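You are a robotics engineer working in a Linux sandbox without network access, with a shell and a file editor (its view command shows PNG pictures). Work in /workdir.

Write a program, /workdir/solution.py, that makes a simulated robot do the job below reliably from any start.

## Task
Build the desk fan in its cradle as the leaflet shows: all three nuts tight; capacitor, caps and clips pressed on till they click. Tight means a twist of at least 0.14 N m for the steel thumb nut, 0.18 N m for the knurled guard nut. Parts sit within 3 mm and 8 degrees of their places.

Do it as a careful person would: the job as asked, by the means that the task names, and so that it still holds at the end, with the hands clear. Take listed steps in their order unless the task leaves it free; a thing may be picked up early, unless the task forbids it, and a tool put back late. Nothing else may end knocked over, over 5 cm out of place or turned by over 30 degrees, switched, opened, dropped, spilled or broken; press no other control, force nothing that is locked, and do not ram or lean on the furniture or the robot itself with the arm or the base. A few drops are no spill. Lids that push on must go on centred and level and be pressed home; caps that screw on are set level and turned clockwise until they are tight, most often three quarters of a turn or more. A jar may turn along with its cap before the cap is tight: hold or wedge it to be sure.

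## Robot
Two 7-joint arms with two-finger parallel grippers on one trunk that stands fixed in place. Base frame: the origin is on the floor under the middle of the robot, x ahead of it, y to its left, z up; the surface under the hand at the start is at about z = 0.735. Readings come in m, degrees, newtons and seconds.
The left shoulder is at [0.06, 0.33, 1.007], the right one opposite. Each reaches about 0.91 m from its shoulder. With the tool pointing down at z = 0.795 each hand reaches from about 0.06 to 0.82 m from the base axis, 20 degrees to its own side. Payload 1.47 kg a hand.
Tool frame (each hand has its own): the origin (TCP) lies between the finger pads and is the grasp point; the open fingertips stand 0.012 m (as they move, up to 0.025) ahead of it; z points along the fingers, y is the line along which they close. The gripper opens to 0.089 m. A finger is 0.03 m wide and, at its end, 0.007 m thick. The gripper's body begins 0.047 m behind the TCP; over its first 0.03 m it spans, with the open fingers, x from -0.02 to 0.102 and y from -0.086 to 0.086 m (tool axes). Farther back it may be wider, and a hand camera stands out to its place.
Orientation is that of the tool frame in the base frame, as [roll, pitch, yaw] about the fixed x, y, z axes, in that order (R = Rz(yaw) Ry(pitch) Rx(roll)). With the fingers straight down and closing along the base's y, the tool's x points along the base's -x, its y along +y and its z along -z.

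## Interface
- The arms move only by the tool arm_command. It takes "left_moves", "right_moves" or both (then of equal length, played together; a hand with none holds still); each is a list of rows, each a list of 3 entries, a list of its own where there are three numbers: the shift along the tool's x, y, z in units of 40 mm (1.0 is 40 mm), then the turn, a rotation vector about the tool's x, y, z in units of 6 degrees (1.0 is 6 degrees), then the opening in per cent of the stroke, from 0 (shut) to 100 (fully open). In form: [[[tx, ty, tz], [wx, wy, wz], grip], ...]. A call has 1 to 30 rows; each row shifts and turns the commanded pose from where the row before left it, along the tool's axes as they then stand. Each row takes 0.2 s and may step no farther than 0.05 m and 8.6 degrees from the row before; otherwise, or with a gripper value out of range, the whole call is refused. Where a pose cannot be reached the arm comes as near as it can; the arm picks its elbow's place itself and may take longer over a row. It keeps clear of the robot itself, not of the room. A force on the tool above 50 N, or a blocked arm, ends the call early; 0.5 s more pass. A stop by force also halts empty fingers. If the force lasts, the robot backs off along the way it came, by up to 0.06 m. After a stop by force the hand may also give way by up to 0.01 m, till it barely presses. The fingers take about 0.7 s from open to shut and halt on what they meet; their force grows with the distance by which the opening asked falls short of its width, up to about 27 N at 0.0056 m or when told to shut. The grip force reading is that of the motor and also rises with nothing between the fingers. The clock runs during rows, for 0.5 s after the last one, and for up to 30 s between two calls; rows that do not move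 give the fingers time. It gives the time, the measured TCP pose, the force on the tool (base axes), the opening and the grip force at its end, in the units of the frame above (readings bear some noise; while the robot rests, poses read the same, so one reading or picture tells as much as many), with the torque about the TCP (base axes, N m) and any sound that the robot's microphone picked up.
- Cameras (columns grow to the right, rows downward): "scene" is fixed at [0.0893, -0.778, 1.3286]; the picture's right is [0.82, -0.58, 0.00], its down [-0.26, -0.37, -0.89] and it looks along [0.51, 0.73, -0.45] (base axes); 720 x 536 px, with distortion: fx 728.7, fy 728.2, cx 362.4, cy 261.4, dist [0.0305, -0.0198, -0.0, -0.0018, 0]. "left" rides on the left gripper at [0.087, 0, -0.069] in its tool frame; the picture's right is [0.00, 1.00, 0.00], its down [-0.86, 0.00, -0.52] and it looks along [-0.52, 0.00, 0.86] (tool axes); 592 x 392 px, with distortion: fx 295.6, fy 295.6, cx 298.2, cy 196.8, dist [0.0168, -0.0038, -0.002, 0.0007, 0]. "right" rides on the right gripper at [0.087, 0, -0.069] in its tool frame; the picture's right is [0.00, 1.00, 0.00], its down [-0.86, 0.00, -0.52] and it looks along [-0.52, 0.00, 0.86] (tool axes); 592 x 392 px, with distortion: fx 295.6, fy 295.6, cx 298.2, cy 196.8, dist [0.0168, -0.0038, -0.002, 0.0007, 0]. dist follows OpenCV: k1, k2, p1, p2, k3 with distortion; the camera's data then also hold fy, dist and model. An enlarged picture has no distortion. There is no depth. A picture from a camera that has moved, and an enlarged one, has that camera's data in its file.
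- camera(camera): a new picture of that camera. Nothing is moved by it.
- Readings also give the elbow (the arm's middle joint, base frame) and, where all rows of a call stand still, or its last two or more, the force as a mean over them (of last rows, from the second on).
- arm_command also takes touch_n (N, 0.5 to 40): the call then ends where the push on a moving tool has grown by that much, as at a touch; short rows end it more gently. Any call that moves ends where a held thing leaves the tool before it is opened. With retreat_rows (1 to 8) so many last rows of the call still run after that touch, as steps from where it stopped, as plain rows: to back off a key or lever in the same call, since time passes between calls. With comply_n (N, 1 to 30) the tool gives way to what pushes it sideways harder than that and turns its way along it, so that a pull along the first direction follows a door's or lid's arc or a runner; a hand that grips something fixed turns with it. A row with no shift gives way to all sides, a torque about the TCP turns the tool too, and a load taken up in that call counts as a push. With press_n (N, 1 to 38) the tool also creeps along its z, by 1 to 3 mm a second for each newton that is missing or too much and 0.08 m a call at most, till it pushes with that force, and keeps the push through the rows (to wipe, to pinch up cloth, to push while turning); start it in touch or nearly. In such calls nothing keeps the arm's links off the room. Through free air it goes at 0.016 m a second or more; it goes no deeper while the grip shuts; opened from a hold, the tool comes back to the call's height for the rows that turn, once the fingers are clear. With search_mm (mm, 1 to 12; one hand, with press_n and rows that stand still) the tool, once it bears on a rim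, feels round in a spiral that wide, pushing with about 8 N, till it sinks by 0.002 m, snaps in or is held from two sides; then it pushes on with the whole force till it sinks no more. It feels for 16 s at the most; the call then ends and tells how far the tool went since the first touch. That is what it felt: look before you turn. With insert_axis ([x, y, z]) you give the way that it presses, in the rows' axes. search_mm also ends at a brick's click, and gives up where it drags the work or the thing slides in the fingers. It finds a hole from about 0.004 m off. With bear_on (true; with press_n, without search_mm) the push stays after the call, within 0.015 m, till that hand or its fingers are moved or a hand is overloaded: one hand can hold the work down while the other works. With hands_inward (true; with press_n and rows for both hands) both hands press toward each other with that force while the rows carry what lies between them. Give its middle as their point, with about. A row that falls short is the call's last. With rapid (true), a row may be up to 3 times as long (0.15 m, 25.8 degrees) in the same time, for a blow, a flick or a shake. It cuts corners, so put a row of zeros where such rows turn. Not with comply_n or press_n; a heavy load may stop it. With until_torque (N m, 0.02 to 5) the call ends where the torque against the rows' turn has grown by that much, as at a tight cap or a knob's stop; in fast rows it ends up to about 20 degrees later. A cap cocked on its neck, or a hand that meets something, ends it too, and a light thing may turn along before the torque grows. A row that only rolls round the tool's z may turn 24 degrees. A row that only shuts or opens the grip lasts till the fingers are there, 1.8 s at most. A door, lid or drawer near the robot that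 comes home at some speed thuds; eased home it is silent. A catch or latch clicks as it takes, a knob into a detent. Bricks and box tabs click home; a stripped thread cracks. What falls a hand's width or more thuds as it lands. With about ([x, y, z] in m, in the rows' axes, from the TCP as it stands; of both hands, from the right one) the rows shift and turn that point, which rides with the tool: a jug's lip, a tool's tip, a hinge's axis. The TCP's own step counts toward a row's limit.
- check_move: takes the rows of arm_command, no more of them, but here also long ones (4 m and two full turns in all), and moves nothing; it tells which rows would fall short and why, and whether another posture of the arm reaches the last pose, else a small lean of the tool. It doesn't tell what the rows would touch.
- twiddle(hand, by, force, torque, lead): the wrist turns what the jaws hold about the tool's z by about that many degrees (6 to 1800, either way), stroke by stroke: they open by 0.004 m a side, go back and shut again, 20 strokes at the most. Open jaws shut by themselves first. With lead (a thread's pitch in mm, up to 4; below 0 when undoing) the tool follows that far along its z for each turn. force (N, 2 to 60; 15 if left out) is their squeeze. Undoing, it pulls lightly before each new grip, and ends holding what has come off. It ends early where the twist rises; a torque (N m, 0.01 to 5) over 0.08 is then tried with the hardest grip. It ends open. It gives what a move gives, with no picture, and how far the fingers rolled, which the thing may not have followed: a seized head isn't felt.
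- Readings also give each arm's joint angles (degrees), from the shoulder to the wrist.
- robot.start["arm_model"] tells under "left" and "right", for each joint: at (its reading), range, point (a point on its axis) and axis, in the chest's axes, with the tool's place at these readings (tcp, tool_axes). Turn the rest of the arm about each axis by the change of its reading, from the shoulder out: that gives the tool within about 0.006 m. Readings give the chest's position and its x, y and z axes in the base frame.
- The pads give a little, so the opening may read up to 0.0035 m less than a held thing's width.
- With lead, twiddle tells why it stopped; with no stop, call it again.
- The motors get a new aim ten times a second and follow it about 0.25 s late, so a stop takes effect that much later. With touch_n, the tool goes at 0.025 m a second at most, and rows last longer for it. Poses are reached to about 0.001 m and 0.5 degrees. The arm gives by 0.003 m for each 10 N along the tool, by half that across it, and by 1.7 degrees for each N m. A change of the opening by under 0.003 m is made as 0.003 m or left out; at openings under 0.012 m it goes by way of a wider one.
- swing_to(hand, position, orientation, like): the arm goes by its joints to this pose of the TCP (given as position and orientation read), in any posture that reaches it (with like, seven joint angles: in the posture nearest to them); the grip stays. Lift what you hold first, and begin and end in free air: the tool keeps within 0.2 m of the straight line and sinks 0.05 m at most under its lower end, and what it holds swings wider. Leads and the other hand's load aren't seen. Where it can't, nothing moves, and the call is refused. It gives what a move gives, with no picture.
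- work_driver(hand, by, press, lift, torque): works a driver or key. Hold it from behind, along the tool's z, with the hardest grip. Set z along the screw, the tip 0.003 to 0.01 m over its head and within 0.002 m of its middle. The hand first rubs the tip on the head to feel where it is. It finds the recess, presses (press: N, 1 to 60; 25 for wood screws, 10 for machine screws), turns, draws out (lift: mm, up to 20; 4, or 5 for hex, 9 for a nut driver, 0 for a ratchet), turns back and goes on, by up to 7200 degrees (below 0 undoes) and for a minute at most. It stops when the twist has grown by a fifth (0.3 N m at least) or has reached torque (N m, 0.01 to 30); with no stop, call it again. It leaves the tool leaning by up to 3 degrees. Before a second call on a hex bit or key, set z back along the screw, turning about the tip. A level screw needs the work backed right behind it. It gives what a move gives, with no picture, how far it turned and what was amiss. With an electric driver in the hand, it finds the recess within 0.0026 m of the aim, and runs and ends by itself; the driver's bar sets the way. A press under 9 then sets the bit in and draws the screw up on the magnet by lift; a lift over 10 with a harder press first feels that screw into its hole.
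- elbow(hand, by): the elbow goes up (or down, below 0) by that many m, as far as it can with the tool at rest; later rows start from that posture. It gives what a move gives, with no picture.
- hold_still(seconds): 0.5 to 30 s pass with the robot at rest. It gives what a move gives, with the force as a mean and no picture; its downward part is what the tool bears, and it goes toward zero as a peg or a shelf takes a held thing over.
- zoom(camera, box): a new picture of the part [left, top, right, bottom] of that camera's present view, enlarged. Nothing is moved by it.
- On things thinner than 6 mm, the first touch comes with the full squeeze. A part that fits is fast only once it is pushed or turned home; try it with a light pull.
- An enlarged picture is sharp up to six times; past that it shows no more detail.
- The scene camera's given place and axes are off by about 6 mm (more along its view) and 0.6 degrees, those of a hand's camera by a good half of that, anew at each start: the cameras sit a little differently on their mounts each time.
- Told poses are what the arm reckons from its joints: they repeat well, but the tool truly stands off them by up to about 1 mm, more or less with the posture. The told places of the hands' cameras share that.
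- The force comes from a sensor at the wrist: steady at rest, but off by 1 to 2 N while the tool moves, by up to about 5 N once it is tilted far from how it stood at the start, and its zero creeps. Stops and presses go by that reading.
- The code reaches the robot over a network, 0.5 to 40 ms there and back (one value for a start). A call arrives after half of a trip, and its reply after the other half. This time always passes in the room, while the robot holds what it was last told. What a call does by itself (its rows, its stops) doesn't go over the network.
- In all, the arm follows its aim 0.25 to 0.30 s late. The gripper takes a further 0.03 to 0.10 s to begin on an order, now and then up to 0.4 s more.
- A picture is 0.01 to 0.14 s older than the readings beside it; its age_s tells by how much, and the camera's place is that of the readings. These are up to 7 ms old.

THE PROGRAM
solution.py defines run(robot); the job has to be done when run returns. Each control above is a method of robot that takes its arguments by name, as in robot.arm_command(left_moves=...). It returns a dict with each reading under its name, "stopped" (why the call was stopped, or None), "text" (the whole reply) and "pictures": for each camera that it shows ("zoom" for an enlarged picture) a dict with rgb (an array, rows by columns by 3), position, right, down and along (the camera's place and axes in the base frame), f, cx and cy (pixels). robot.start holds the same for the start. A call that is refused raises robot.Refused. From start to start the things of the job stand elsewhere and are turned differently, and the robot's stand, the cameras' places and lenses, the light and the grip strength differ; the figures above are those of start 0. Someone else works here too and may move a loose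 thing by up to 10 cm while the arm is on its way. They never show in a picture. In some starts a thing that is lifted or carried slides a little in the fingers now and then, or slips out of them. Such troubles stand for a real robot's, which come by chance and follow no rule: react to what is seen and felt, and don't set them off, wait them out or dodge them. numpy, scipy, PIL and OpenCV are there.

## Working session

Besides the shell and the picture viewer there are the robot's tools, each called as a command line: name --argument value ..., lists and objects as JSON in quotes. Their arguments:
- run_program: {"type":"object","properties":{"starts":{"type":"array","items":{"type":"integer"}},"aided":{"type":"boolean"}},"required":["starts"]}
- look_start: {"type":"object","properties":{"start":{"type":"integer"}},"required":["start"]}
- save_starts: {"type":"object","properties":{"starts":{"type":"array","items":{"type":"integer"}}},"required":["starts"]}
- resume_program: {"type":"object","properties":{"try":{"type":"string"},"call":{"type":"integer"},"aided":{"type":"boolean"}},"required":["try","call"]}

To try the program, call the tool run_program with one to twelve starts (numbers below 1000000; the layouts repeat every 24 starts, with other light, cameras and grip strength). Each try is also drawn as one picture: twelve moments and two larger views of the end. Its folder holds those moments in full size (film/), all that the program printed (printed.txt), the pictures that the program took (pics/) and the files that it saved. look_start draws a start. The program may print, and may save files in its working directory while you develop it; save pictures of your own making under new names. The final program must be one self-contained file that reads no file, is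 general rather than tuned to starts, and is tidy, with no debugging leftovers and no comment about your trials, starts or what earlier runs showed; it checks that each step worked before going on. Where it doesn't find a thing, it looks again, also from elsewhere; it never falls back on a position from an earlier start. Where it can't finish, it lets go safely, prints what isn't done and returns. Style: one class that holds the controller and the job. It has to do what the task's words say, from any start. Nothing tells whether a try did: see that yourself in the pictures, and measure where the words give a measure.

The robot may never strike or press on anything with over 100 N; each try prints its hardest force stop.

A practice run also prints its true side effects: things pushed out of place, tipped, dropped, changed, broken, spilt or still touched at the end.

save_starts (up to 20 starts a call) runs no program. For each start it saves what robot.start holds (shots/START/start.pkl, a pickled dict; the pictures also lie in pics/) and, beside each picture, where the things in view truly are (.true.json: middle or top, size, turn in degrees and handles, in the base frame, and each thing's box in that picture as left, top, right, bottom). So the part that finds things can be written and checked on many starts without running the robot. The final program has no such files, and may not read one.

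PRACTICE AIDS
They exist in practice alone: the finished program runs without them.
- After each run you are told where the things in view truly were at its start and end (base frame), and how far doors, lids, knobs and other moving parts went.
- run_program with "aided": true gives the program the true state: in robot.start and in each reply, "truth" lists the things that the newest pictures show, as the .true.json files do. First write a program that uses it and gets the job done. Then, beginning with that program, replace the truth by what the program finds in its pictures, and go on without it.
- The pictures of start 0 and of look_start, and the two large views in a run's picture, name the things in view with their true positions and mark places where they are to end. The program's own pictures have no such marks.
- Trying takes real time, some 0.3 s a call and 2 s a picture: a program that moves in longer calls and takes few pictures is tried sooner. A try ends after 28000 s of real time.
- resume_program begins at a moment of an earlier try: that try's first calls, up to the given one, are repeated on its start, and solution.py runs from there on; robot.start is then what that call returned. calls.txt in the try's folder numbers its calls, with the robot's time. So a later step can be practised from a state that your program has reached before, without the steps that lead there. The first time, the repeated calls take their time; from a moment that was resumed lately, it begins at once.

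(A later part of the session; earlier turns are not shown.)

```bash
cd /workdir; cat src/i_job.py dev/tail.py
```

```text
    # ------------------------------------------------------------ taking and placing

    def others(self, thing):
        return [other for other in self.things
                if other is not thing and np.linalg.norm((other.pose - thing.pose)[:3, 3]) < 0.22]

    def seated(self, kind):
        return next(thing for thing in self.things if thing.kind is kind and thing.seated)

    def refit(self, pictures, thing, freedom, reach, **options):
        """Measures a thing anew, close to where it was; tells whether the pictures show it there."""
        others = self.others(thing)
        pose, support = fit(pictures, thing.kind.shape, thing.pose, freedom, reach, others, **options)
        shown = support > 0.32 - 0.15 * colour_share(pictures, thing.kind, pose, others)
        if shown:
            thing.pose = pose
        return shown

    def take(self, thing, plan):
        """Grips a thing as planned, after a close look at it."""
        hand, kind = plan.hand, thing.kind
        self.take_turn(hand)
        self.opening[hand] = min(plan.opening + 0.02, STROKE)
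        self.travel(hand, shifted(thing.pose @ plan.grip, HOVER * UP))
        self.errand = thing
        level = [3, 3, 0.5, 0, 0, 3 * (kind.period > 0 or 45 < slant(thing.pose) < 135)]
        if not self.refit([self.look_at(hand, kind, thing.pose)], thing, level, 4):
            raise RuntimeError(f"the {kind.name} is not where it was")
        self.opening[hand] = plan.opening
        self.move(hand, shifted(thing.pose @ plan.grip, 0.018 * UP), step=0.012)
        self.aim[hand] = self.tool[hand]
        if self.move(hand, thing.pose @ plan.grip, step=0.005, touch_n=6):
            raise RuntimeError(f"the fingers met something on the way to the {kind.name}")
        if not self.refit([self.look_at(hand, kind, thing.pose)], thing, level, 1.5):
            raise RuntimeError(f"the {kind.name} is not between the fingers")
        self.play(hand, [0.0])
        gap = underside(thing) - self.table
        thing.overrated = gap if gap < 3.5 * MM else 0
        thing.held, thing.width, thing.support = inverse(self.tool[hand]) @ thing.pose, self.width(hand), 0.5
        if not -4.5 * MM < thing.width - plan.way.width < 2 * MM:
            self.play(hand, [plan.opening])
            raise RuntimeError(f"the fingers did not close on the {kind.name}")
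        self.load[hand] = thing

    def lift(self, hand):
        """Lifts the load; a rotor that was lying gets room to swing down."""
        load = self.load[hand]
        self.rise(hand, 0.02, step=0.007)
        if load.kind is ROTOR and slant(load.pose) > 45 and load.width < 0.02:
            self.move(hand, self.within_reach(hand, shifted(self.aim[hand], 0.06 * UP), ARM_LENGTH), step=0.02)
        self.weigh_up(hand)

    def weigh_up(self, hand):
        """Measures how the load sits in the fingers."""
        thing = self.load[hand]
        picture = self.look_at(hand, thing.kind, self.tool[hand] @ thing.held)
        tool = picture.tool
        thing.pose = tool @ thing.held
        axes, pivot = tool[:3, :3], apply(tool, (0, 0, 0.02))
        pose, support = fit([picture], thing.kind.shape, thing.pose, [0.6, 1, 0.6, 0.7, 1.5, 1], 2, axes=axes, pivot=pivot)
        slides = list(product((0, -4, 4), (0, 5), (0, -10, 10)))
        if thing.kind is ROTOR:
            slides += [(0, 0, pitch) for pitch in range(-65, 66, 6)]
        if thing.kind is ROTOR or support < min(thing.support - 0.1, 0.45):
            for x, z, pitch in slides:
                start = shifted(turned(thing.pose, pitch * axes[:, 1], pivot), axes @ (x, 0, z) * MM)
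                trial = fit([picture], thing.kind.shape, start, [2, 1, 3, 2, 6, 5], 5, axes=axes, pivot=pivot)
                if trial[1] > support + 0.03:
                    pose, support = trial
        if support > 0.25:
            thing.pose, thing.held, thing.support = pose, inverse(tool) @ pose, support

    def tool_for(self, hand, goal):
        """The tool pose that brings the load to a pose."""
        return goal @ inverse(self.load[hand].held)

    def height(self, hand):
        """How high the base of the load is above the bench."""
        load = self.load[hand]
        return (self.tool[hand] @ load.held)[2, 3] - load.overrated - self.table

    def let_go(self, hand, opening):
        self.load[hand] = None
        self.play(hand, [opening])

    def set_down(self, hand, goal, opening):
        """Sets the load down on the bench."""
        thing = self.load[hand]
        self.travel(hand, shifted(self.tool_for(hand, goal), 0.014 * UP))
        self.weigh_up(hand)
        self.move(hand, shifted(self.tool_for(hand, goal), -1 * MM * UP), step=0.003, touch_n=3)
        self.let_go(hand, opening)
        thing.pose = shifted(goal, (centre(thing) - apply(goal, thing.kind.shape.middle)) * (1, 1, 0))
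        thing.pose[2, 3] -= underside(thing) - self.table
        self.rise(hand, HOVER)
        if not self.refit([self.look_at(hand, thing.kind, thing.pose)], thing, [3, 3, 0.5, 0, 0, 3], 3):
            raise RuntimeError(f"the {thing.kind.name} did not stay as it was set down")
        self.errand = None

    def sight(self, hand, step):
        """How the part that carries the peg or hole stands off its due place, as this camera has it from here."""
        host = self.seated(step.host)
        mouth = apply(self.cradle.pose, np.r_[step.seat[:2, 3], step.entry])
        picture = self.look(hand, mouth, max(step.kind.shape.radius + 0.015, 0.05))
        play = [1, 1, 0] if host.kind is ROTOR else [0, 0, 0.3 if host is self.cradle else 1.5]
        pose, support = fit([picture], host.kind.shape, host.pose, [1, 1, 0.4] + play, 3, self.others(host),
                            pivot=host.pose[:3, 3])
        return pose @ inverse(host.pose) if support > 0.25 else np.eye(4)

    def lower(self, step, plan):
        """Brings the load over its peg or hole and lowers it till it bears."""
        hand, drift = plan.hand, np.eye(4)

        def at(height):
            level = self.table + height + self.load[hand].overrated
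            place = np.r_[apply(drift, np.r_[plan.goal[:2, 3], level])[:2], level]
            return self.tool_for(hand, frame(place, turn(bearing(drift[:3, 0]) * UP) @ plan.goal[:3, :3]))

        self.travel(hand, at(step.entry + CLEARANCE))
        self.weigh_up(hand)
        drift = self.sight(hand, step)
        self.move(hand, at(step.entry + 0.011))
        if not self.move(hand, at(step.entry + 4 * MM), step=2 * MM, touch_n=5):
            self.aim[hand] = self.tool[hand]
            heights = np.linspace(step.entry + 4 * MM, step.release - 3 * MM, int((step.entry - step.release) / 0.004) + 4)
            self.play(hand, [at(height) for height in heights[1:]], touch_n=6)

    def insert(self, step, plan):
        """Takes the load to its seat, feeling for the way in where it catches."""
        hand, self.clicked = plan.hand, False
        on_peg = self.depth(step, self.load[hand]) < np.inf
        if not on_peg:
            self.lift(hand)
        for attempt in range(3 + on_peg):
            if attempt or not on_peg:
                self.lower(step, plan)
            if self.height(hand) > step.release + 2.5 * MM:
                self.press(hand, 8, search_mm=3)
            if self.height(hand) < step.release + 2.5 * MM:
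                return
            self.rise(hand, step.entry + CLEARANCE - self.height(hand), step=0.008)
        raise RuntimeError(f"the {step.kind.name} would not go home")

    def press(self, hand, force, rows=2, **options):
        """Presses straight down."""
        self.play(hand, [self.aim[hand]] * rows, press_n=force, insert_axis=(-self.aim[hand][2, :3]).tolist(), **options)

    def click_home(self, step, hand):
        for force in (10, 15, 20, 26, 32):
            if not self.clicked:
                self.press(hand, force, rows=5)
        if not self.clicked:
            raise RuntimeError(f"the {step.kind.name} did not click")

    def screw(self, step, hand):
        """Turns a nut down in strokes of the wrist that keep the fingers' links off the rotor's shaft.

        The pads slip on a nut not far above its due torque, so the last strokes ask for less and less of a margin.
        """
        kind, seat, shoulder = step.kind, self.cradle.pose @ step.seat, self.shoulder[hand]
        tips = seat[:3, 3] + (5 if kind is NUT else 2.5) * MM * UP
        grips = [frame(tips + tip_reach(kind.width) * UP, seat[:3, :3] @ tool_axes(side)) for side in (0, 180)]
        middle = min(grips, key=lambda grip: abs(wrist_turn(shoulder, grip)))
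        leaning = np.degrees(max(stretch(shoulder, middle) - ARM_LENGTH + 0.01, 0) / WRIST_BACK)
        middle = turned(middle, leaning * heading(bearing(wrist_line(shoulder, middle)) - 90), tips)
        opening = kind.width + 5 * MM

        def stroke(start, end, pace):
            return [middle @ upright((0, 0, 0), angle) for angle in np.linspace(start, end, int(abs(end - start) / pace) + 2)]

        def angle():
            return bearing((inverse(middle) @ self.aim[hand])[:3, 0])

        def regrip():
            self.play(hand, [opening] + stroke(angle(), -65, 23)[1:] + [0.0])
            if self.width(hand) < kind.width - 4.5 * MM:
                raise RuntimeError(f"the {kind.name} is not on its thread")

        self.load[hand] = None
        self.play(hand, [opening] + self.line(hand, self.aim[hand], middle, step=0.005))
        self.aim[hand] = shifted(self.aim[hand], (self.tool[hand] - self.aim[hand])[:3, 3] / 2)
        for _ in range(32):
            regrip()
            if self.play(hand, stroke(-65, 65, 23)[1:], until_torque=0.11):
                for margin in (1.4, 1.3, 1.2, 1.1):
                    regrip()
                    if self.play(hand, stroke(-65, 35, 4)[1:], until_torque=margin * step.finish):
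                        return self.play(hand, [opening] + stroke(angle(), 0, 23)[1:])
        raise RuntimeError(f"the {kind.name} does not get tight")

    # ------------------------------------------------------------ the job

    def relay(self, thing, plan):
        self.take(thing, plan)
        self.lift(plan.hand)
        self.set_down(plan.hand, plan.goal, plan.opening)

    def lay_out(self):
        """Moves the parts that could not be taken to their seats when their turn comes, while there is still room."""
        for step, thing, scene in self.foresee():
            for _ in range(4):
                thing.ready = thing.ready or self.plan_step(step, thing, thing.pose, scene) is not None
                plan = None if thing.ready else self.plan_relay(step, thing, scene)
                if plan is None:
                    break
                self.relay(thing, plan)

    def make_room(self, thing):
        """Moves the part that lies nearest to a thing out of its way."""
        tree = cKDTree(apply(thing.pose, thing.kind.shape.skin))
        near = [(tree.query(apply(other.pose, other.kind.shape.skin))[0].min(), step, other, scene)
                for step, other, scene in self.foresee() if other is not thing]
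        for _, step, other, scene in sorted(near, key=lambda entry: entry[0])[:3]:
            plan = self.plan_relay(step, other, scene)
            if plan:
                return self.relay(other, plan)
        raise RuntimeError(f"there is no room to take the {thing.kind.name}")

    def fit_part(self, step):
        """Takes a step's part to its seat, makes it fast, and looks whether it sits there."""
        kind, thing = step.kind, self.part_for(step, self.things)
        if thing and not step.finish and self.depth(step, thing) < SEATED:
            return self.book(step, thing)
        for _ in range(3):
            self.lay_out()
            thing = self.part_for(step, self.things)
            if thing is None:
                raise RuntimeError(f"the {kind.name} was not found")
            plan = self.plan_step(step, thing, thing.pose, self.things)
            if plan:
                break
            if not thing.ready:
                self.make_room(thing)
            thing.ready = False
        else:
            raise RuntimeError(f"there is no way to take the {kind.name} to its seat")
        hand = plan.hand
        self.take(thing, plan)
        self.insert(step, plan)
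        if step.finish == "click":
            self.click_home(step, hand)
        if step.finish in (None, "click"):
            self.let_go(hand, plan.opening)
        else:
            self.screw(step, hand)
        self.rise(hand, 0.05)
        thing.pose = shifted(plan.goal, (step.seat[2, 3] - step.release) * UP)
        shown = self.refit([self.look_at(hand, kind, thing.pose)], thing, [0.6, 0.6, 3, 2, 2, 2], 3, pivot=thing.pose[:3, 3])
        if not shown or self.depth(step, thing) > SEATED:
            raise RuntimeError(f"the {kind.name} is not seen on its seat")
        self.book(step, thing)

    def book(self, step, thing):
        """Counts a part as fitted."""
        thing.pose = upright((self.cradle.pose @ step.seat)[:3, 3], bearing(thing.pose[:3, 0]))
        thing.seated, self.errand = True, None

    def empty_hand(self):
        """Sets down what the working hand still holds, and lifts the hand clear."""
        hand = self.working
        if hand is None:
            return
        thing = self.load[hand]
        if not thing and self.opening[hand] == 0 and self.width(hand) > 2 * MM:
            self.play(hand, [self.width(hand) + 6 * MM])
        self.rise(hand, 0.05)
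        if thing:
            foot = np.r_[centre(thing)[:2], underside(thing) - self.table]
            goals = [shifted(thing.pose, spot - foot) for spot in self.free_spots(thing)]
            goal = min(goals, key=lambda goal: self.strain(hand, self.tool_for(hand, goal)[None], HOVER)[0])
            self.set_down(hand, goal, thing.width + 0.01)

    def recover(self, step):
        """After a setback: empties the hand, and finds the part that was being handled and any that it has moved."""
        self.empty_hand()
        lost = self.errand
        if lost:
            self.things = [thing for thing in self.things if thing is not lost]
            pictures = self.circle_round(np.r_[centre(lost)[:2], (self.table + centre(lost)[2]) / 2], 0.13)
            self.errand = None
            for thing in [lost] + self.forget_moved(pictures):
                self.retrieve(thing.kind, pictures)
        elif not self.part_for(step, self.things):
            self.retrieve(step.kind, [])

    def persist(self, step):
        """Does a step, with new tries after setbacks."""
        for attempt in range(12):
            try:
                if attempt:
                    self.recover(step)
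                return self.fit_part(step)
            except RuntimeError as setback:
                print(f"Setback: {setback}.")
        raise RuntimeError(f"the {step.kind.name} could not be fitted")

    def build(self):
        try:
            self.get_bearings()
            for step in JOB:
                self.persist(step)
            print("The fan is built.")
        except (RuntimeError, self.robot.Refused) as failure:
            print(f"Stopped: {failure}. Not fitted:", ", ".join(step.kind.name for step in self.steps_left()))
        try:
            self.empty_hand()
            if self.working:
                self.park(self.working)
        except (RuntimeError, self.robot.Refused) as failure:
            print(f"The hand could not be parked: {failure}.")


def run(robot):
    FanBuilder(robot).build()


# ======== dev tail
import pickle, json, os, time, traceback
cv2.setNumThreads(1)
np.set_printoptions(precision=1, suppress=True, linewidth=200)
_log = open('log.txt', 'w', buffering=1)
def L(*a): _log.write(' '.join(f'{x:.2f}' if isinstance(x, float) else str(x) for x in a) + '\n')
_K = {k.name: k for k in LOOSE + [CRADLE]}
class Spy:
    def __init__(s, r, n=0): s.r, s.n, s.start, s.Refused = r, n, r.start, r.Refused
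    def __getattr__(s, name):
        def call(**kw):
            s.n += 1
            out = getattr(s.r, name)(**kw)
            if out.get('truth') and name == 'zoom': _T.append(out['truth'])
            if name not in ('zoom', 'camera', 'check_move'):
                h = kw.get('hand') or ('left' if 'left_moves' in kw else 'right')
                opt = {k: v for k, v in kw.items() if k not in ('left_moves', 'right_moves', 'like', 'position', 'orientation', 'hand', 'insert_axis')}
                extra = {k: v for k, v in out.items() if k not in ('text', 'pictures', 'truth', 'clock', 'stopped', 'chest position', 'chest axes', 'stops so far') and not k.startswith(('left', 'right', 'stopped'))}
                L(f'    #{s.n}', name[:5], h[0], len(kw.get(h + '_moves', [])), opt or '', 't', out['clock'], np.array(out[h + '_position']) * 1000, 'F', out[h + '_contact_force'], 'T', out[h + '_ft_torque'][2], 'az', round(out[h + '_orientation'][2]), 'j3', round(out[h + '_joint angles'][2]), 'w', round(out[h + '_width'] * 1000, 1), out[h + '_gripper_force'], (out['stopped'] or '').replace('it sank and bears again, or is held from two sides', 'SANK').replace('the force on the tool changed by as much as was asked', 'TOUCH').split('; the commanded')[0], extra or '')
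                if name == 'twiddle': L('      ', ' | '.join(x for x in out['text'].split('\n') if not x.startswith(('left_', 'right_', 'chest', 'clock'))))
            elif out.get('heard'): L('HEARD in zoom', out['heard'])
            return out
        return call
class P(pickle.Pickler):
    def persistent_id(s, o): return o.name if isinstance(o, Record) and hasattr(o, 'spot') else None
class U(pickle.Unpickler):
    def persistent_load(s, n): return _K[n]
def checkpoint(b, name):
    for t in b.things: t.__dict__.pop('picture', None)
    d = {k: v for k, v in b.__dict__.items() if k != 'robot'}; d['n'] = b.robot.n
    P(open(f'ck_{name}.pkl', 'wb')).dump(d); L(f'== checkpoint {name} call {b.robot.n}')
_fit, _count, _B = fit, [0], [None]
def fit(pictures, shape, pose, freedom, reach=3.0, others=(), **kw):
    out, sup = _fit(pictures, shape, pose, freedom, reach, others, **kw)
    if traceback.extract_stack()[-2].name not in ('likeness', 'hunt', '_ret', '<listcomp>', '<genexpr>') and (reach != 5 or sup > 0.45):
        ax = kw.get('axes', np.eye(3)); kind = next((k for k in _K.values() if k.shape is shape), None); _count[0] += 1
        pv = apply(inverse(pose), kw['pivot']) if kw.get('pivot') is not None else shape.middle
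        rel = apply(inverse(_B[0].cradle.pose), out[:3, 3]) * 1000
        L(f'  fit{_count[0]}', traceback.extract_stack()[-2].name.replace('refit', traceback.extract_stack()[-3].name), kind and kind.name, 'sup', float(sup), 'col', float(colour_share(pictures, kind, out, others)) if kind else '', 'd', (apply(out, pv) - apply(pose, pv)) @ ax * 1000, rotation_vector(out @ inverse(pose)) @ ax, 'at', rel, 'slant', float(slant(out)))
        p = pictures[-1]; im = p.rgb[:, :, ::-1].astype('u1').copy()
        for u in outline(p, shape, out, others)[1]: cv2.circle(im, tuple(int(a * 16) for a in u), 14, (255, 0, 255), -1, cv2.LINE_AA, 4)
        cv2.imwrite(f'f{_count[0]:03d}.jpg', im)
        P(open(f'f{_count[0]:03d}.pkl', 'wb')).dump(dict(pic={k: (v.astype('u1') if k == 'rgb' else v) for k, v in p.__dict__.items() if k not in ('tone', 'slopes', 'masks')}, kind=kind, pose=pose, out=out, others=[Record(kind=o.kind, pose=o.pose) for o in others], cradle=_B[0].cradle.pose))
    return out, sup
def _wrap(name, show):
    f = getattr(FanBuilder, name)
    def g(self, *a, **k):
        t0 = time.time(); out = f(self, *a, **k); L(' ', name, f'{time.time() - t0:.0f}s', *show(self, a, out)); return out
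    setattr(FanBuilder, name, g)
_wrap('insert', lambda b, a, o: ['height', b.height(a[1].hand) * 1000])
_wrap('plan_relay', lambda b, a, o: [a[1].kind.name, o and (o.goal[:2, 3] * 1000, round(slant(o.goal)))])
_wrap('calibrate', lambda b, a, o: [a[0], o[:3, 3] * 1000, float(bearing(o[:3, 0])), b.mount[a[0]][:3, 3] * 1000, rotation_vector(b.mount[a[0]]).round(2).tolist()])
_ns = [0]
def _stock(b, a, o):
    _ns[0] += 1
    P(open(f'survey{_ns[0]}.pkl', 'wb')).dump(dict(things=b.things, pics=[{k: (v.astype('u1') if k == 'rgb' else v) for k, v in p.__dict__.items() if k not in ('tone', 'slopes', 'masks')} for p in a[0]]))
    return ['; '.join(f'{t.kind.name} {t.score:.2f} {(centre(t)[:2] * 1000).round()} {slant(t.pose):.0f}' for t in b.things if not t.seated)]
_wrap('take_stock', _stock)
_T = []
def _dump(ps): return [{k: (v.astype('u1') if k == 'rgb' else v) for k, v in p.__dict__.items() if k not in ('tone', 'slopes', 'masks')} for p in ps]
_nh = [0]; _hunt = FanBuilder.hunt
def _h(self, pictures, kind, places):
    t0 = time.time(); out = _hunt(self, pictures, kind, places); _nh[0] += 1
    P(open(f'hunt{_nh[0]}.pkl', 'wb')).dump(dict(things=self.things, pics=_dump(pictures), kind=kind, places=places, out=out, truth=_truth(self, kind), lost=self.__dict__.get('_lost')))
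    L(f'  hunt{_nh[0]}', kind.name, len(pictures), f'{time.time() - t0:.0f}s', '; '.join(f'{t.score:.2f} {(apply(inverse(self.cradle.pose), centre(t)) * 1000).round()} s{slant(t.pose):.0f}' for t in out[:3]))
    return out
FanBuilder.hunt = _h
def _truth(b, kind):
    word = {'rear guard': 'rear', 'front guard': 'front', 'guard nut': 'guard nut', 'guard clip': 'clip', 'badge cap': 'badge', 'spinner cap': 'spinner'}.get(kind.name, kind.name.split()[-1])
    if kind is NUT: word = 'thumb nut'
    seen = {}
    for T in _T:
        for t in (T['things'] if isinstance(T, dict) else T):
            if word in t['name'] and all(np.linalg.norm(centre(o) - t['centre']) > 0.008 for o in b.things if o.kind is kind): seen = t
    return seen
_retrieve = FanBuilder.retrieve
def _ret(self, kind, pictures, *a):
    n = len(self.things); _retrieve(self, kind, pictures, *a)
    got = self.things.pop() if len(self.things) > n else None; t = _truth(self, kind)
    L('  RETRIEVE', kind.name, got and ((apply(inverse(self.cradle.pose), centre(got)) * 1000).round(), round(slant(got.pose)), round(float(got.score), 2)), 'TRUE', t and ((apply(inverse(self.cradle.pose), t['centre']) * 1000).round(), t.get('tilt'), t.get('yaw')))
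    tilt = t and t.get('tilt', 0)
    if t and _cfg.get('help') and (not got or np.linalg.norm(centre(got) - t['centre']) > 0.006 or min(abs(slant(got.pose) - tilt), abs(180 - slant(got.pose) - tilt) + 999 * (not reversible(kind))) > 15):
        c = np.array(t['centre']) + (self.table - 0.735) * UP; close = self.circle_round(c, max(kind.shape.radius + 0.012, 0.03)); others = self.others(Record(pose=frame(c)))
        R = [turn(tilt * heading(a)) @ turn(y * UP) for a in range(0, 360, 15)[:1 + 99 * (5 < tilt < 175)] for y in range(0, kind.period or 1, 10)]
        S = sorted((frame(c - r @ kind.shape.middle, r) for r in R), key=lambda s: -glance(close, kind.shape, s, 1.5))[:6]
        pose, sup = max([fit(close, kind.shape, s, [2, 2, 2, 3, 3, 8], 3, others) for s in S], key=lambda r: r[1])
        _nh[0] += 1; got = loose(kind, pose, sup); self.read_label(close, got)
        P(open(f'hunt{_nh[0]}.pkl', 'wb')).dump(dict(things=self.things, pics=_dump(close), kind=kind, places=[c], out=[got], truth=t))
        L(f'  HELPED hunt{_nh[0]}', float(sup), round(slant(got.pose)))
    if got: self.things.append(got)
FanBuilder.retrieve = _ret
_recover = FanBuilder.recover
def _rec(self, step):
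    _T.clear(); self._lost = self.errand and self.errand.pose; _recover(self, step)
FanBuilder.recover = _rec
_play = FanBuilder.play; _rng = np.random.default_rng(); _drops = {}
def _pl(self, hand, rows, **options):
    load = self.load[hand]
    if load and _cfg.get('drop') and load.kind.name not in _cfg.get('spare', '') and not options and self.opening[hand] == 0 and all(np.ndim(r) for r in rows) and _drops.get(id(self.steps_left()[0]), 0) < _cfg.get('most', 1):
        near = [np.linalg.norm((r @ load.held - self.cradle.pose)[:2, 3]) < 0.04 + load.kind.shape.radius for r in rows]
        hits = [k for k in range(len(rows)) if _rng.random() < _cfg['drop'] * (1 + _cfg.get('near', 0) * near[k])]
        if hits:
            k = hits[0]; key = id(self.steps_left()[0]); _drops[key] = _drops.get(key, 0) + 1
            L('  DROP', load.kind.name, 'at', (apply(inverse(self.cradle.pose), (rows[k] @ load.held)[:3, 3]) * 1000).round(), 'row', k, 'of', len(rows))
            part, steps, before = rows[:k + 3], [], self.aim[hand]
            for j, row in enumerate(part + [part[-1]] * 2):
                st = inverse(before) @ row; before = row
                steps.append([(st[:3, 3] / 0.04).tolist(), (rotation_vector(st) / 6).tolist(), 100 * (load.width + 0.008) / STROKE if j >= k else 0.0])
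            while steps: self.note(self.robot.arm_command(**{hand + '_moves': steps[:30]})); steps = steps[30:]
            self.aim[hand] = before; self.load[hand] = None; _play(self, hand, [shifted(before, 0.01 * UP)]); load.pose = before @ load.held
            raise RuntimeError(f'the {load.kind.name} was dropped on purpose')
    return _play(self, hand, rows, **options)
FanBuilder.play = _pl
_print = print
def print(*a): L('PRINT', *a); _print(*a)
_take = FanBuilder.take
def _t(self, thing, o):
    L(' take', thing.kind.name, centre(thing) * 1000, (o.hand, round(float(o.cost), 1), o.way.tilt, o.way.offset, float(o.way.floor * 1000), 'open', round(o.opening * 1000), 'az', round(attitude(thing.pose @ o.grip)[1]), round(attitude(o.goal @ o.grip)[1])))
    return _take(self, thing, o)
FanBuilder.take = _t
_persist = FanBuilder.persist
def _p(self, step):
    i = next(k for k, s in enumerate(JOB) if s is step)
    if i < _cfg.get('first', 0) or i >= _cfg.get('last', 99): return
    if not _cfg.get('ck') and i == 0: checkpoint(self, 0)
    L('STEP', i, step.kind.name, 'clock', self.reading['clock'], 'real', round(time.time() - _t0))
    try: _persist(self, step)
    except RuntimeError as e:
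        if not _cfg.get('skip') or among(step.kind, STATOR, ROTOR, BELL): raise
        L('SKIPPED', e); self.empty_hand(); t = self.part_for(step, self.things)
        if t: self.things = [o for o in self.things if o is not t]
        self.things.append(Record(kind=step.kind, pose=self.cradle.pose @ step.seat, seated=True)); self.errand = None
    checkpoint(self, i + 1)
FanBuilder.persist = _p
def run(robot):
    global _cfg, _t0
    cfg = _cfg = json.load(open('/workdir/dev/cfg.json')); _t0 = time.time()
    if cfg.get('ck'):
        d = U(open(cfg['ck'], 'rb')).load(); b = FanBuilder.__new__(FanBuilder); n = d.pop('n'); b.__dict__.update(d); b.robot = Spy(robot, n); b.tool = {}; b.note(robot.start if 'left_position' in robot.start else b.reading)
        b.get_bearings = lambda: b.__dict__.pop('get_bearings')
    else: b = FanBuilder(Spy(robot))
    _B[0] = b
    try:
        if cfg.get('extra'): exec(open(cfg['extra']).read(), dict(globals(), b=b))
        else: b.build()
    except Exception:
        L(traceback.format_exc()); _print(traceback.format_exc()[-300:])
    L('END clock', b.reading['clock'], 'real', round(time.time() - _t0))
```

```bash
cd /workdir; cat dev/lib.py dev/ed.py dev/pl.py dev/ev dev/ls; ls runs
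```

```text
import glob,pickle,json,sys,time
open('/tmp/all.py','w').write(_src:=''.join(open(f).read() for f in sorted(glob.glob('/workdir/src/*.py')))); exec(compile(_src,'/tmp/all.py','exec'))
np.set_printoptions(precision=2,suppress=True,linewidth=170)
NAMES={'bronze bush':BUSH,'oil wick ring':RING,'motor stator':STATOR,'motor rotor':ROTOR,'thrust collar':COLLAR,'spacer sleeve':SLEEVE,'motor end bell':BELL,'rear fan guard':REAR_GUARD,'fan propeller':PROPELLER,'front fan guard':FRONT_GUARD,'steel thumb nut':NUT,'motor capacitor':CAPACITOR,'knurled guard nut':GUARD_NUT,'spinner cap':SPINNER}
def truth(s):
    T={}
    for f in glob.glob(f'/workdir/shots/{s%24}/pics/*.true.json'):
        for t in json.load(open(f))['things']: T[(t['name'],tuple(t['centre']))]=t
    return list(T.values())
def survey(s): return [develop(p,p['hand'],p['tool'],STROKE) for p in pickle.load(open(f'/workdir/runs/008_start{s}/survey.pkl','rb'))]
def draw(p,items,name,k=1):
    im=cv2.resize(p.rgb[:,:,::-1].astype('u1'),None,fx=k,fy=k,interpolation=cv2.INTER_CUBIC)
    for shape,pose in items:
        for u in outline(p,shape,pose)[1]: cv2.circle(im,tuple(int(((a+.5)*k-.5)*16) for a in u),12,(255,0,255),-1,cv2.LINE_AA,4)
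    cv2.imwrite(name,im)
def old(f):
    d=pickle.load(open(f[:-4]+'.pkl','rb')); d['rgb']=cv2.imread(f)[:,:,::-1]; h=f[-6]
    p=develop(d,h,frame(*d['tool']),d['width']); c={'l':[0.02,-1.13,-3.76,.24,.18,.17],'r':[-4.0,1.68,-2.71,-.37,.06,.14]}[h]
    p.pose=p.told@frame(np.array(c[:3])*MM,turn(c[3:])); return p
def olds(*pats): return [old(f) for p in pats for f in sorted(glob.glob(f'/workdir/runs/006_start1/{p}.png'))]
def climb(P,build,x,steps=(2,1,.5,.25),fix=()):
    """coordinate search on edge support; build(x)->(shape,pose)"""
    def sc(x,s):
        sh,T=build(Record(**x)); w=[]
        for p in P:
            _,u,n=outline(p,sh,T)
            if len(u)>3: w.append(nearest_edges(p,u,n,max(1,s*0.6*scale(p,T[:3,3])))[1])
        return np.concatenate(w).mean()
    for s in steps:
        b=sc(x,s)
        for it in range(6):
            moved=False
            for k in x:
                if k in fix: continue
                for d in (s,-s):
                    y={**x,k:x[k]+d}; v=sc(y,s)
                    if v>b+1e-4: x,b,moved=y,v,True; break
            if not moved: break
    print(round(b,2),', '.join(f'{k}={v:.1f}' for k,v in x.items())); return x
def crop(p,k,T,name,z=3):
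    draw(p,[(k.shape,T)],'/tmp/t.png',z); im=cv2.imread('/tmp/t.png'); u=(project(p,apply(T,k.shape.middle))*z).astype(int)
    im=cv2.copyMakeBorder(im,400,400,400,400,0); cv2.imwrite(name,im[u[1]+175:u[1]+625,u[0]+175:u[0]+625])
KINDS={k.name:k for k in LOOSE+[CRADLE]}
def fake(s,upto=None):
    b=FanBuilder(Record(start=pickle.load(open(f'/workdir/shots/{s}/start.pkl','rb'))))
    b.things=[Record(kind=KINDS[n],pose=T,seated=n=='cradle',ready=False,score=.5) for n,T in pickle.load(open(f'/workdir/dev/things{s}.pkl','rb'))]; b.cradle=b.things[0]; return b
class U(pickle.Unpickler):
    def persistent_load(s,n): return KINDS[n]
def loadfit(run,n):
    d=Record(**U(open((glob.glob(f'/workdir/runs/{run}/f{n:03d}.pkl')+glob.glob(f'/workdir/runs/{run}*/f{n:03d}.pkl'))[0],'rb')).load()); p=d.pic=Record(**d.pic)
    p.rgb=p.rgb.astype('f4'); p.tone=cv2.GaussianBlur(16*np.sqrt(p.rgb+4),(0,0),1.0); p.slopes=None; p.masks={}; return d
def ck(run,n):
    b=FanBuilder.__new__(FanBuilder); b.__dict__.update(U(open((glob.glob(f'/workdir/runs/{run}/ck_{n}.pkl')+glob.glob(f'/workdir/runs/{run}*/ck_{n}.pkl'))[0],'rb')).load()); return b
def loadsurvey(run,n):
    d=U(open(f'/workdir/runs/{run}/survey{n}.pkl','rb')).load(); P=[]
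    for q in d['pics']:
        p=Record(**q); p.rgb=p.rgb.astype('f4'); p.tone=cv2.GaussianBlur(16*np.sqrt(p.rgb+4),(0,0),1.0); p.slopes=None; p.masks={}; P.append(p)
    return d['things'],P
def ortho(P,cr,name,k=1.0):
    xs=np.arange(-700,700,1/k); ys=np.arange(-380,420,1/k)
    g=np.stack(np.meshgrid(xs,ys),-1); g=np.concatenate([g*[-1,1],np.zeros(g.shape[:2]+(1,))],-1)*MM
    W=apply(cr,g); im=np.zeros(g.shape,'f4'); best=np.full(g.shape[:2],1e9)
    for p in P:
        u=project(p,W); ok=np.all((u>2)&(u<p.size-3),-1); d=np.linalg.norm(W-p.pose[:3,3],axis=-1); m=ok&(d<best)
        im[m]=sample(p.rgb,u)[m]; best[m]=d[m]
    im=im[:,:,::-1].astype('u1').copy()
    for x0,x1,y0,y1,_,_ in NEIGHBOURS: cv2.rectangle(im,(int((700-x0)*k),int((y0+380)*k)),(int((700-x1)*k),int((y1+380)*k)),(0,0,255),1)
    for x in range(-600,700,100): cv2.putText(im,str(x),(int((700-x)*k)-10,12),0,.4,(0,255,255))
    for y in range(-300,420,100): cv2.putText(im,str(y),(0,int((y+380)*k)),0,.4,(0,255,255))
    cv2.imwrite(name,im)
def sub(p,a,b):
    p='/workdir/'+(p if '/' in p else __import__('glob').glob(f'src/{p}_*',root_dir='/workdir')[0]); s=open(p).read(); assert a in s,(p,a); open(p,'w').write(s.replace(a,b))
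def cut(p,a,z,b):
    p='/workdir/'+(p if '/' in p else __import__('glob').glob(f'src/{p}_*',root_dir='/workdir')[0]); s=open(p).read(); i=s.index(a); j=s.index(z,i+1) if z else len(s); open(p,'w').write(s[:i]+b+s[j:])
exec(open('/workdir/dev/lib.py').read())
def dry(b,name):
    t0=time.time(); out=[]
    def take(thing,plan): b.errand=thing; b.working=plan.hand; b.p=plan
    def set_down(hand,goal,opening):
        t=b.errand; out.append(f'<{t.kind.name[:9]} {hand[0]}{b.p.way.tilt} {slant(t.pose):.0f}>{slant(goal):.0f}>'); t.pose=goal
    b.take,b.set_down=take,set_down
    for st in JOB:
        for _ in range(3):
            b.lay_out(); th=b.part_for(st,b.things)
            if th is None: out.append('MISSING '+st.kind.name); b.things.append(Record(kind=st.kind,pose=b.cradle.pose@st.seat,seated=True)); break
            p=b.plan_step(st,th,th.pose,b.things)
            if p: break
            try:
                if not th.ready: out.append('room:'); b.make_room(th)
            except RuntimeError: break
            th.ready=False
        if th is None: continue
        out.append(f'{p.hand[0]}{p.way.tilt}/{p.cost:.0f}' if p else 'FAIL '+st.kind.name); th.pose,th.seated=b.cradle.pose@st.seat,True
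        if p: b.working=p.hand
    print(name,f'{time.time()-t0:.0f}s',' '.join(out),flush=True)
for a in sys.argv[1:]:
    if '_' in a: b=ck(a+'/../'+a,0) if 0 else ck(a+'/',0)
    else: b=fake(int(a))
    b.lift=lambda h:None
    for t in b.things: t.ready=False
    dry(b,a)
#!/bin/bash
# dev/ev run-dir : events only
grep -E "^STEP|^ take |DROP|hunt|RETRIEVE|HELPED|PRINT|SKIPPED|^END|Traceback|Error|plan_relay.*array|insert" /workdir/runs/$1/log.txt | sed -E "s/np.float64//g; s/array//g; s/  +/ /g; s/\[ /[/g; s/\. / /g; s/\.\]/]/g; s/'//g; s/, open.*//; s/PRINT Setback: the/!/; s/ plan_relay [0-9]*s/ relay/" | uniq | cut -c1-${W:-130}
#!/bin/bash
# dev/ls run from-pattern to-pattern : short log
d=$(ls -d /workdir/runs/$1* | tail -1)
sed -n "/${2:-.}/,/${3:-^END}/p" $d/log.txt | grep -v '^ *File\|^    [a-z~^]\|^  *[~^]\|^== check' | sed 's/np.float64//g' | { [ -n "$ALL" ] && cat || grep -v "arm_c . [0-9]*  t.*[0-9]  *$\|swing . 0  t.*[0-9]  *$\|'touch_n': [56]} t.*[0-9]  *$\|'until_torque': 0.11} t.*[0-9]  *$"; } | sed "s/stopped in row/row/; s/ (left hand)//; s/ (right hand)//; s/the left tool //; s/the right tool //; s/  */ /g; s/\[ /[/g; s/'//g; s/arm_c //; s/the torque grew by the amount.*/TORQUE/; s/{went since[^}]*}//; s/thumb //; s/guard clip/clip/" | cut -c1-${W:-170} | head -${N:-70}
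003_start3
004_start0
005_start0
006_start1
007_start0
008_start10
008_start11
008_start16
008_start23
008_start4
008_start5
008_start7
008_start8
009_start4
010_start4
011_start0
012_start0
013_start0
014_start0
015_start0
016_start0
017_start0
018_start0
019_start0
020_start0
021_start1
021_start4
021_start5
021_start8
022_start11
022_start12
022_start3
022_start5
```

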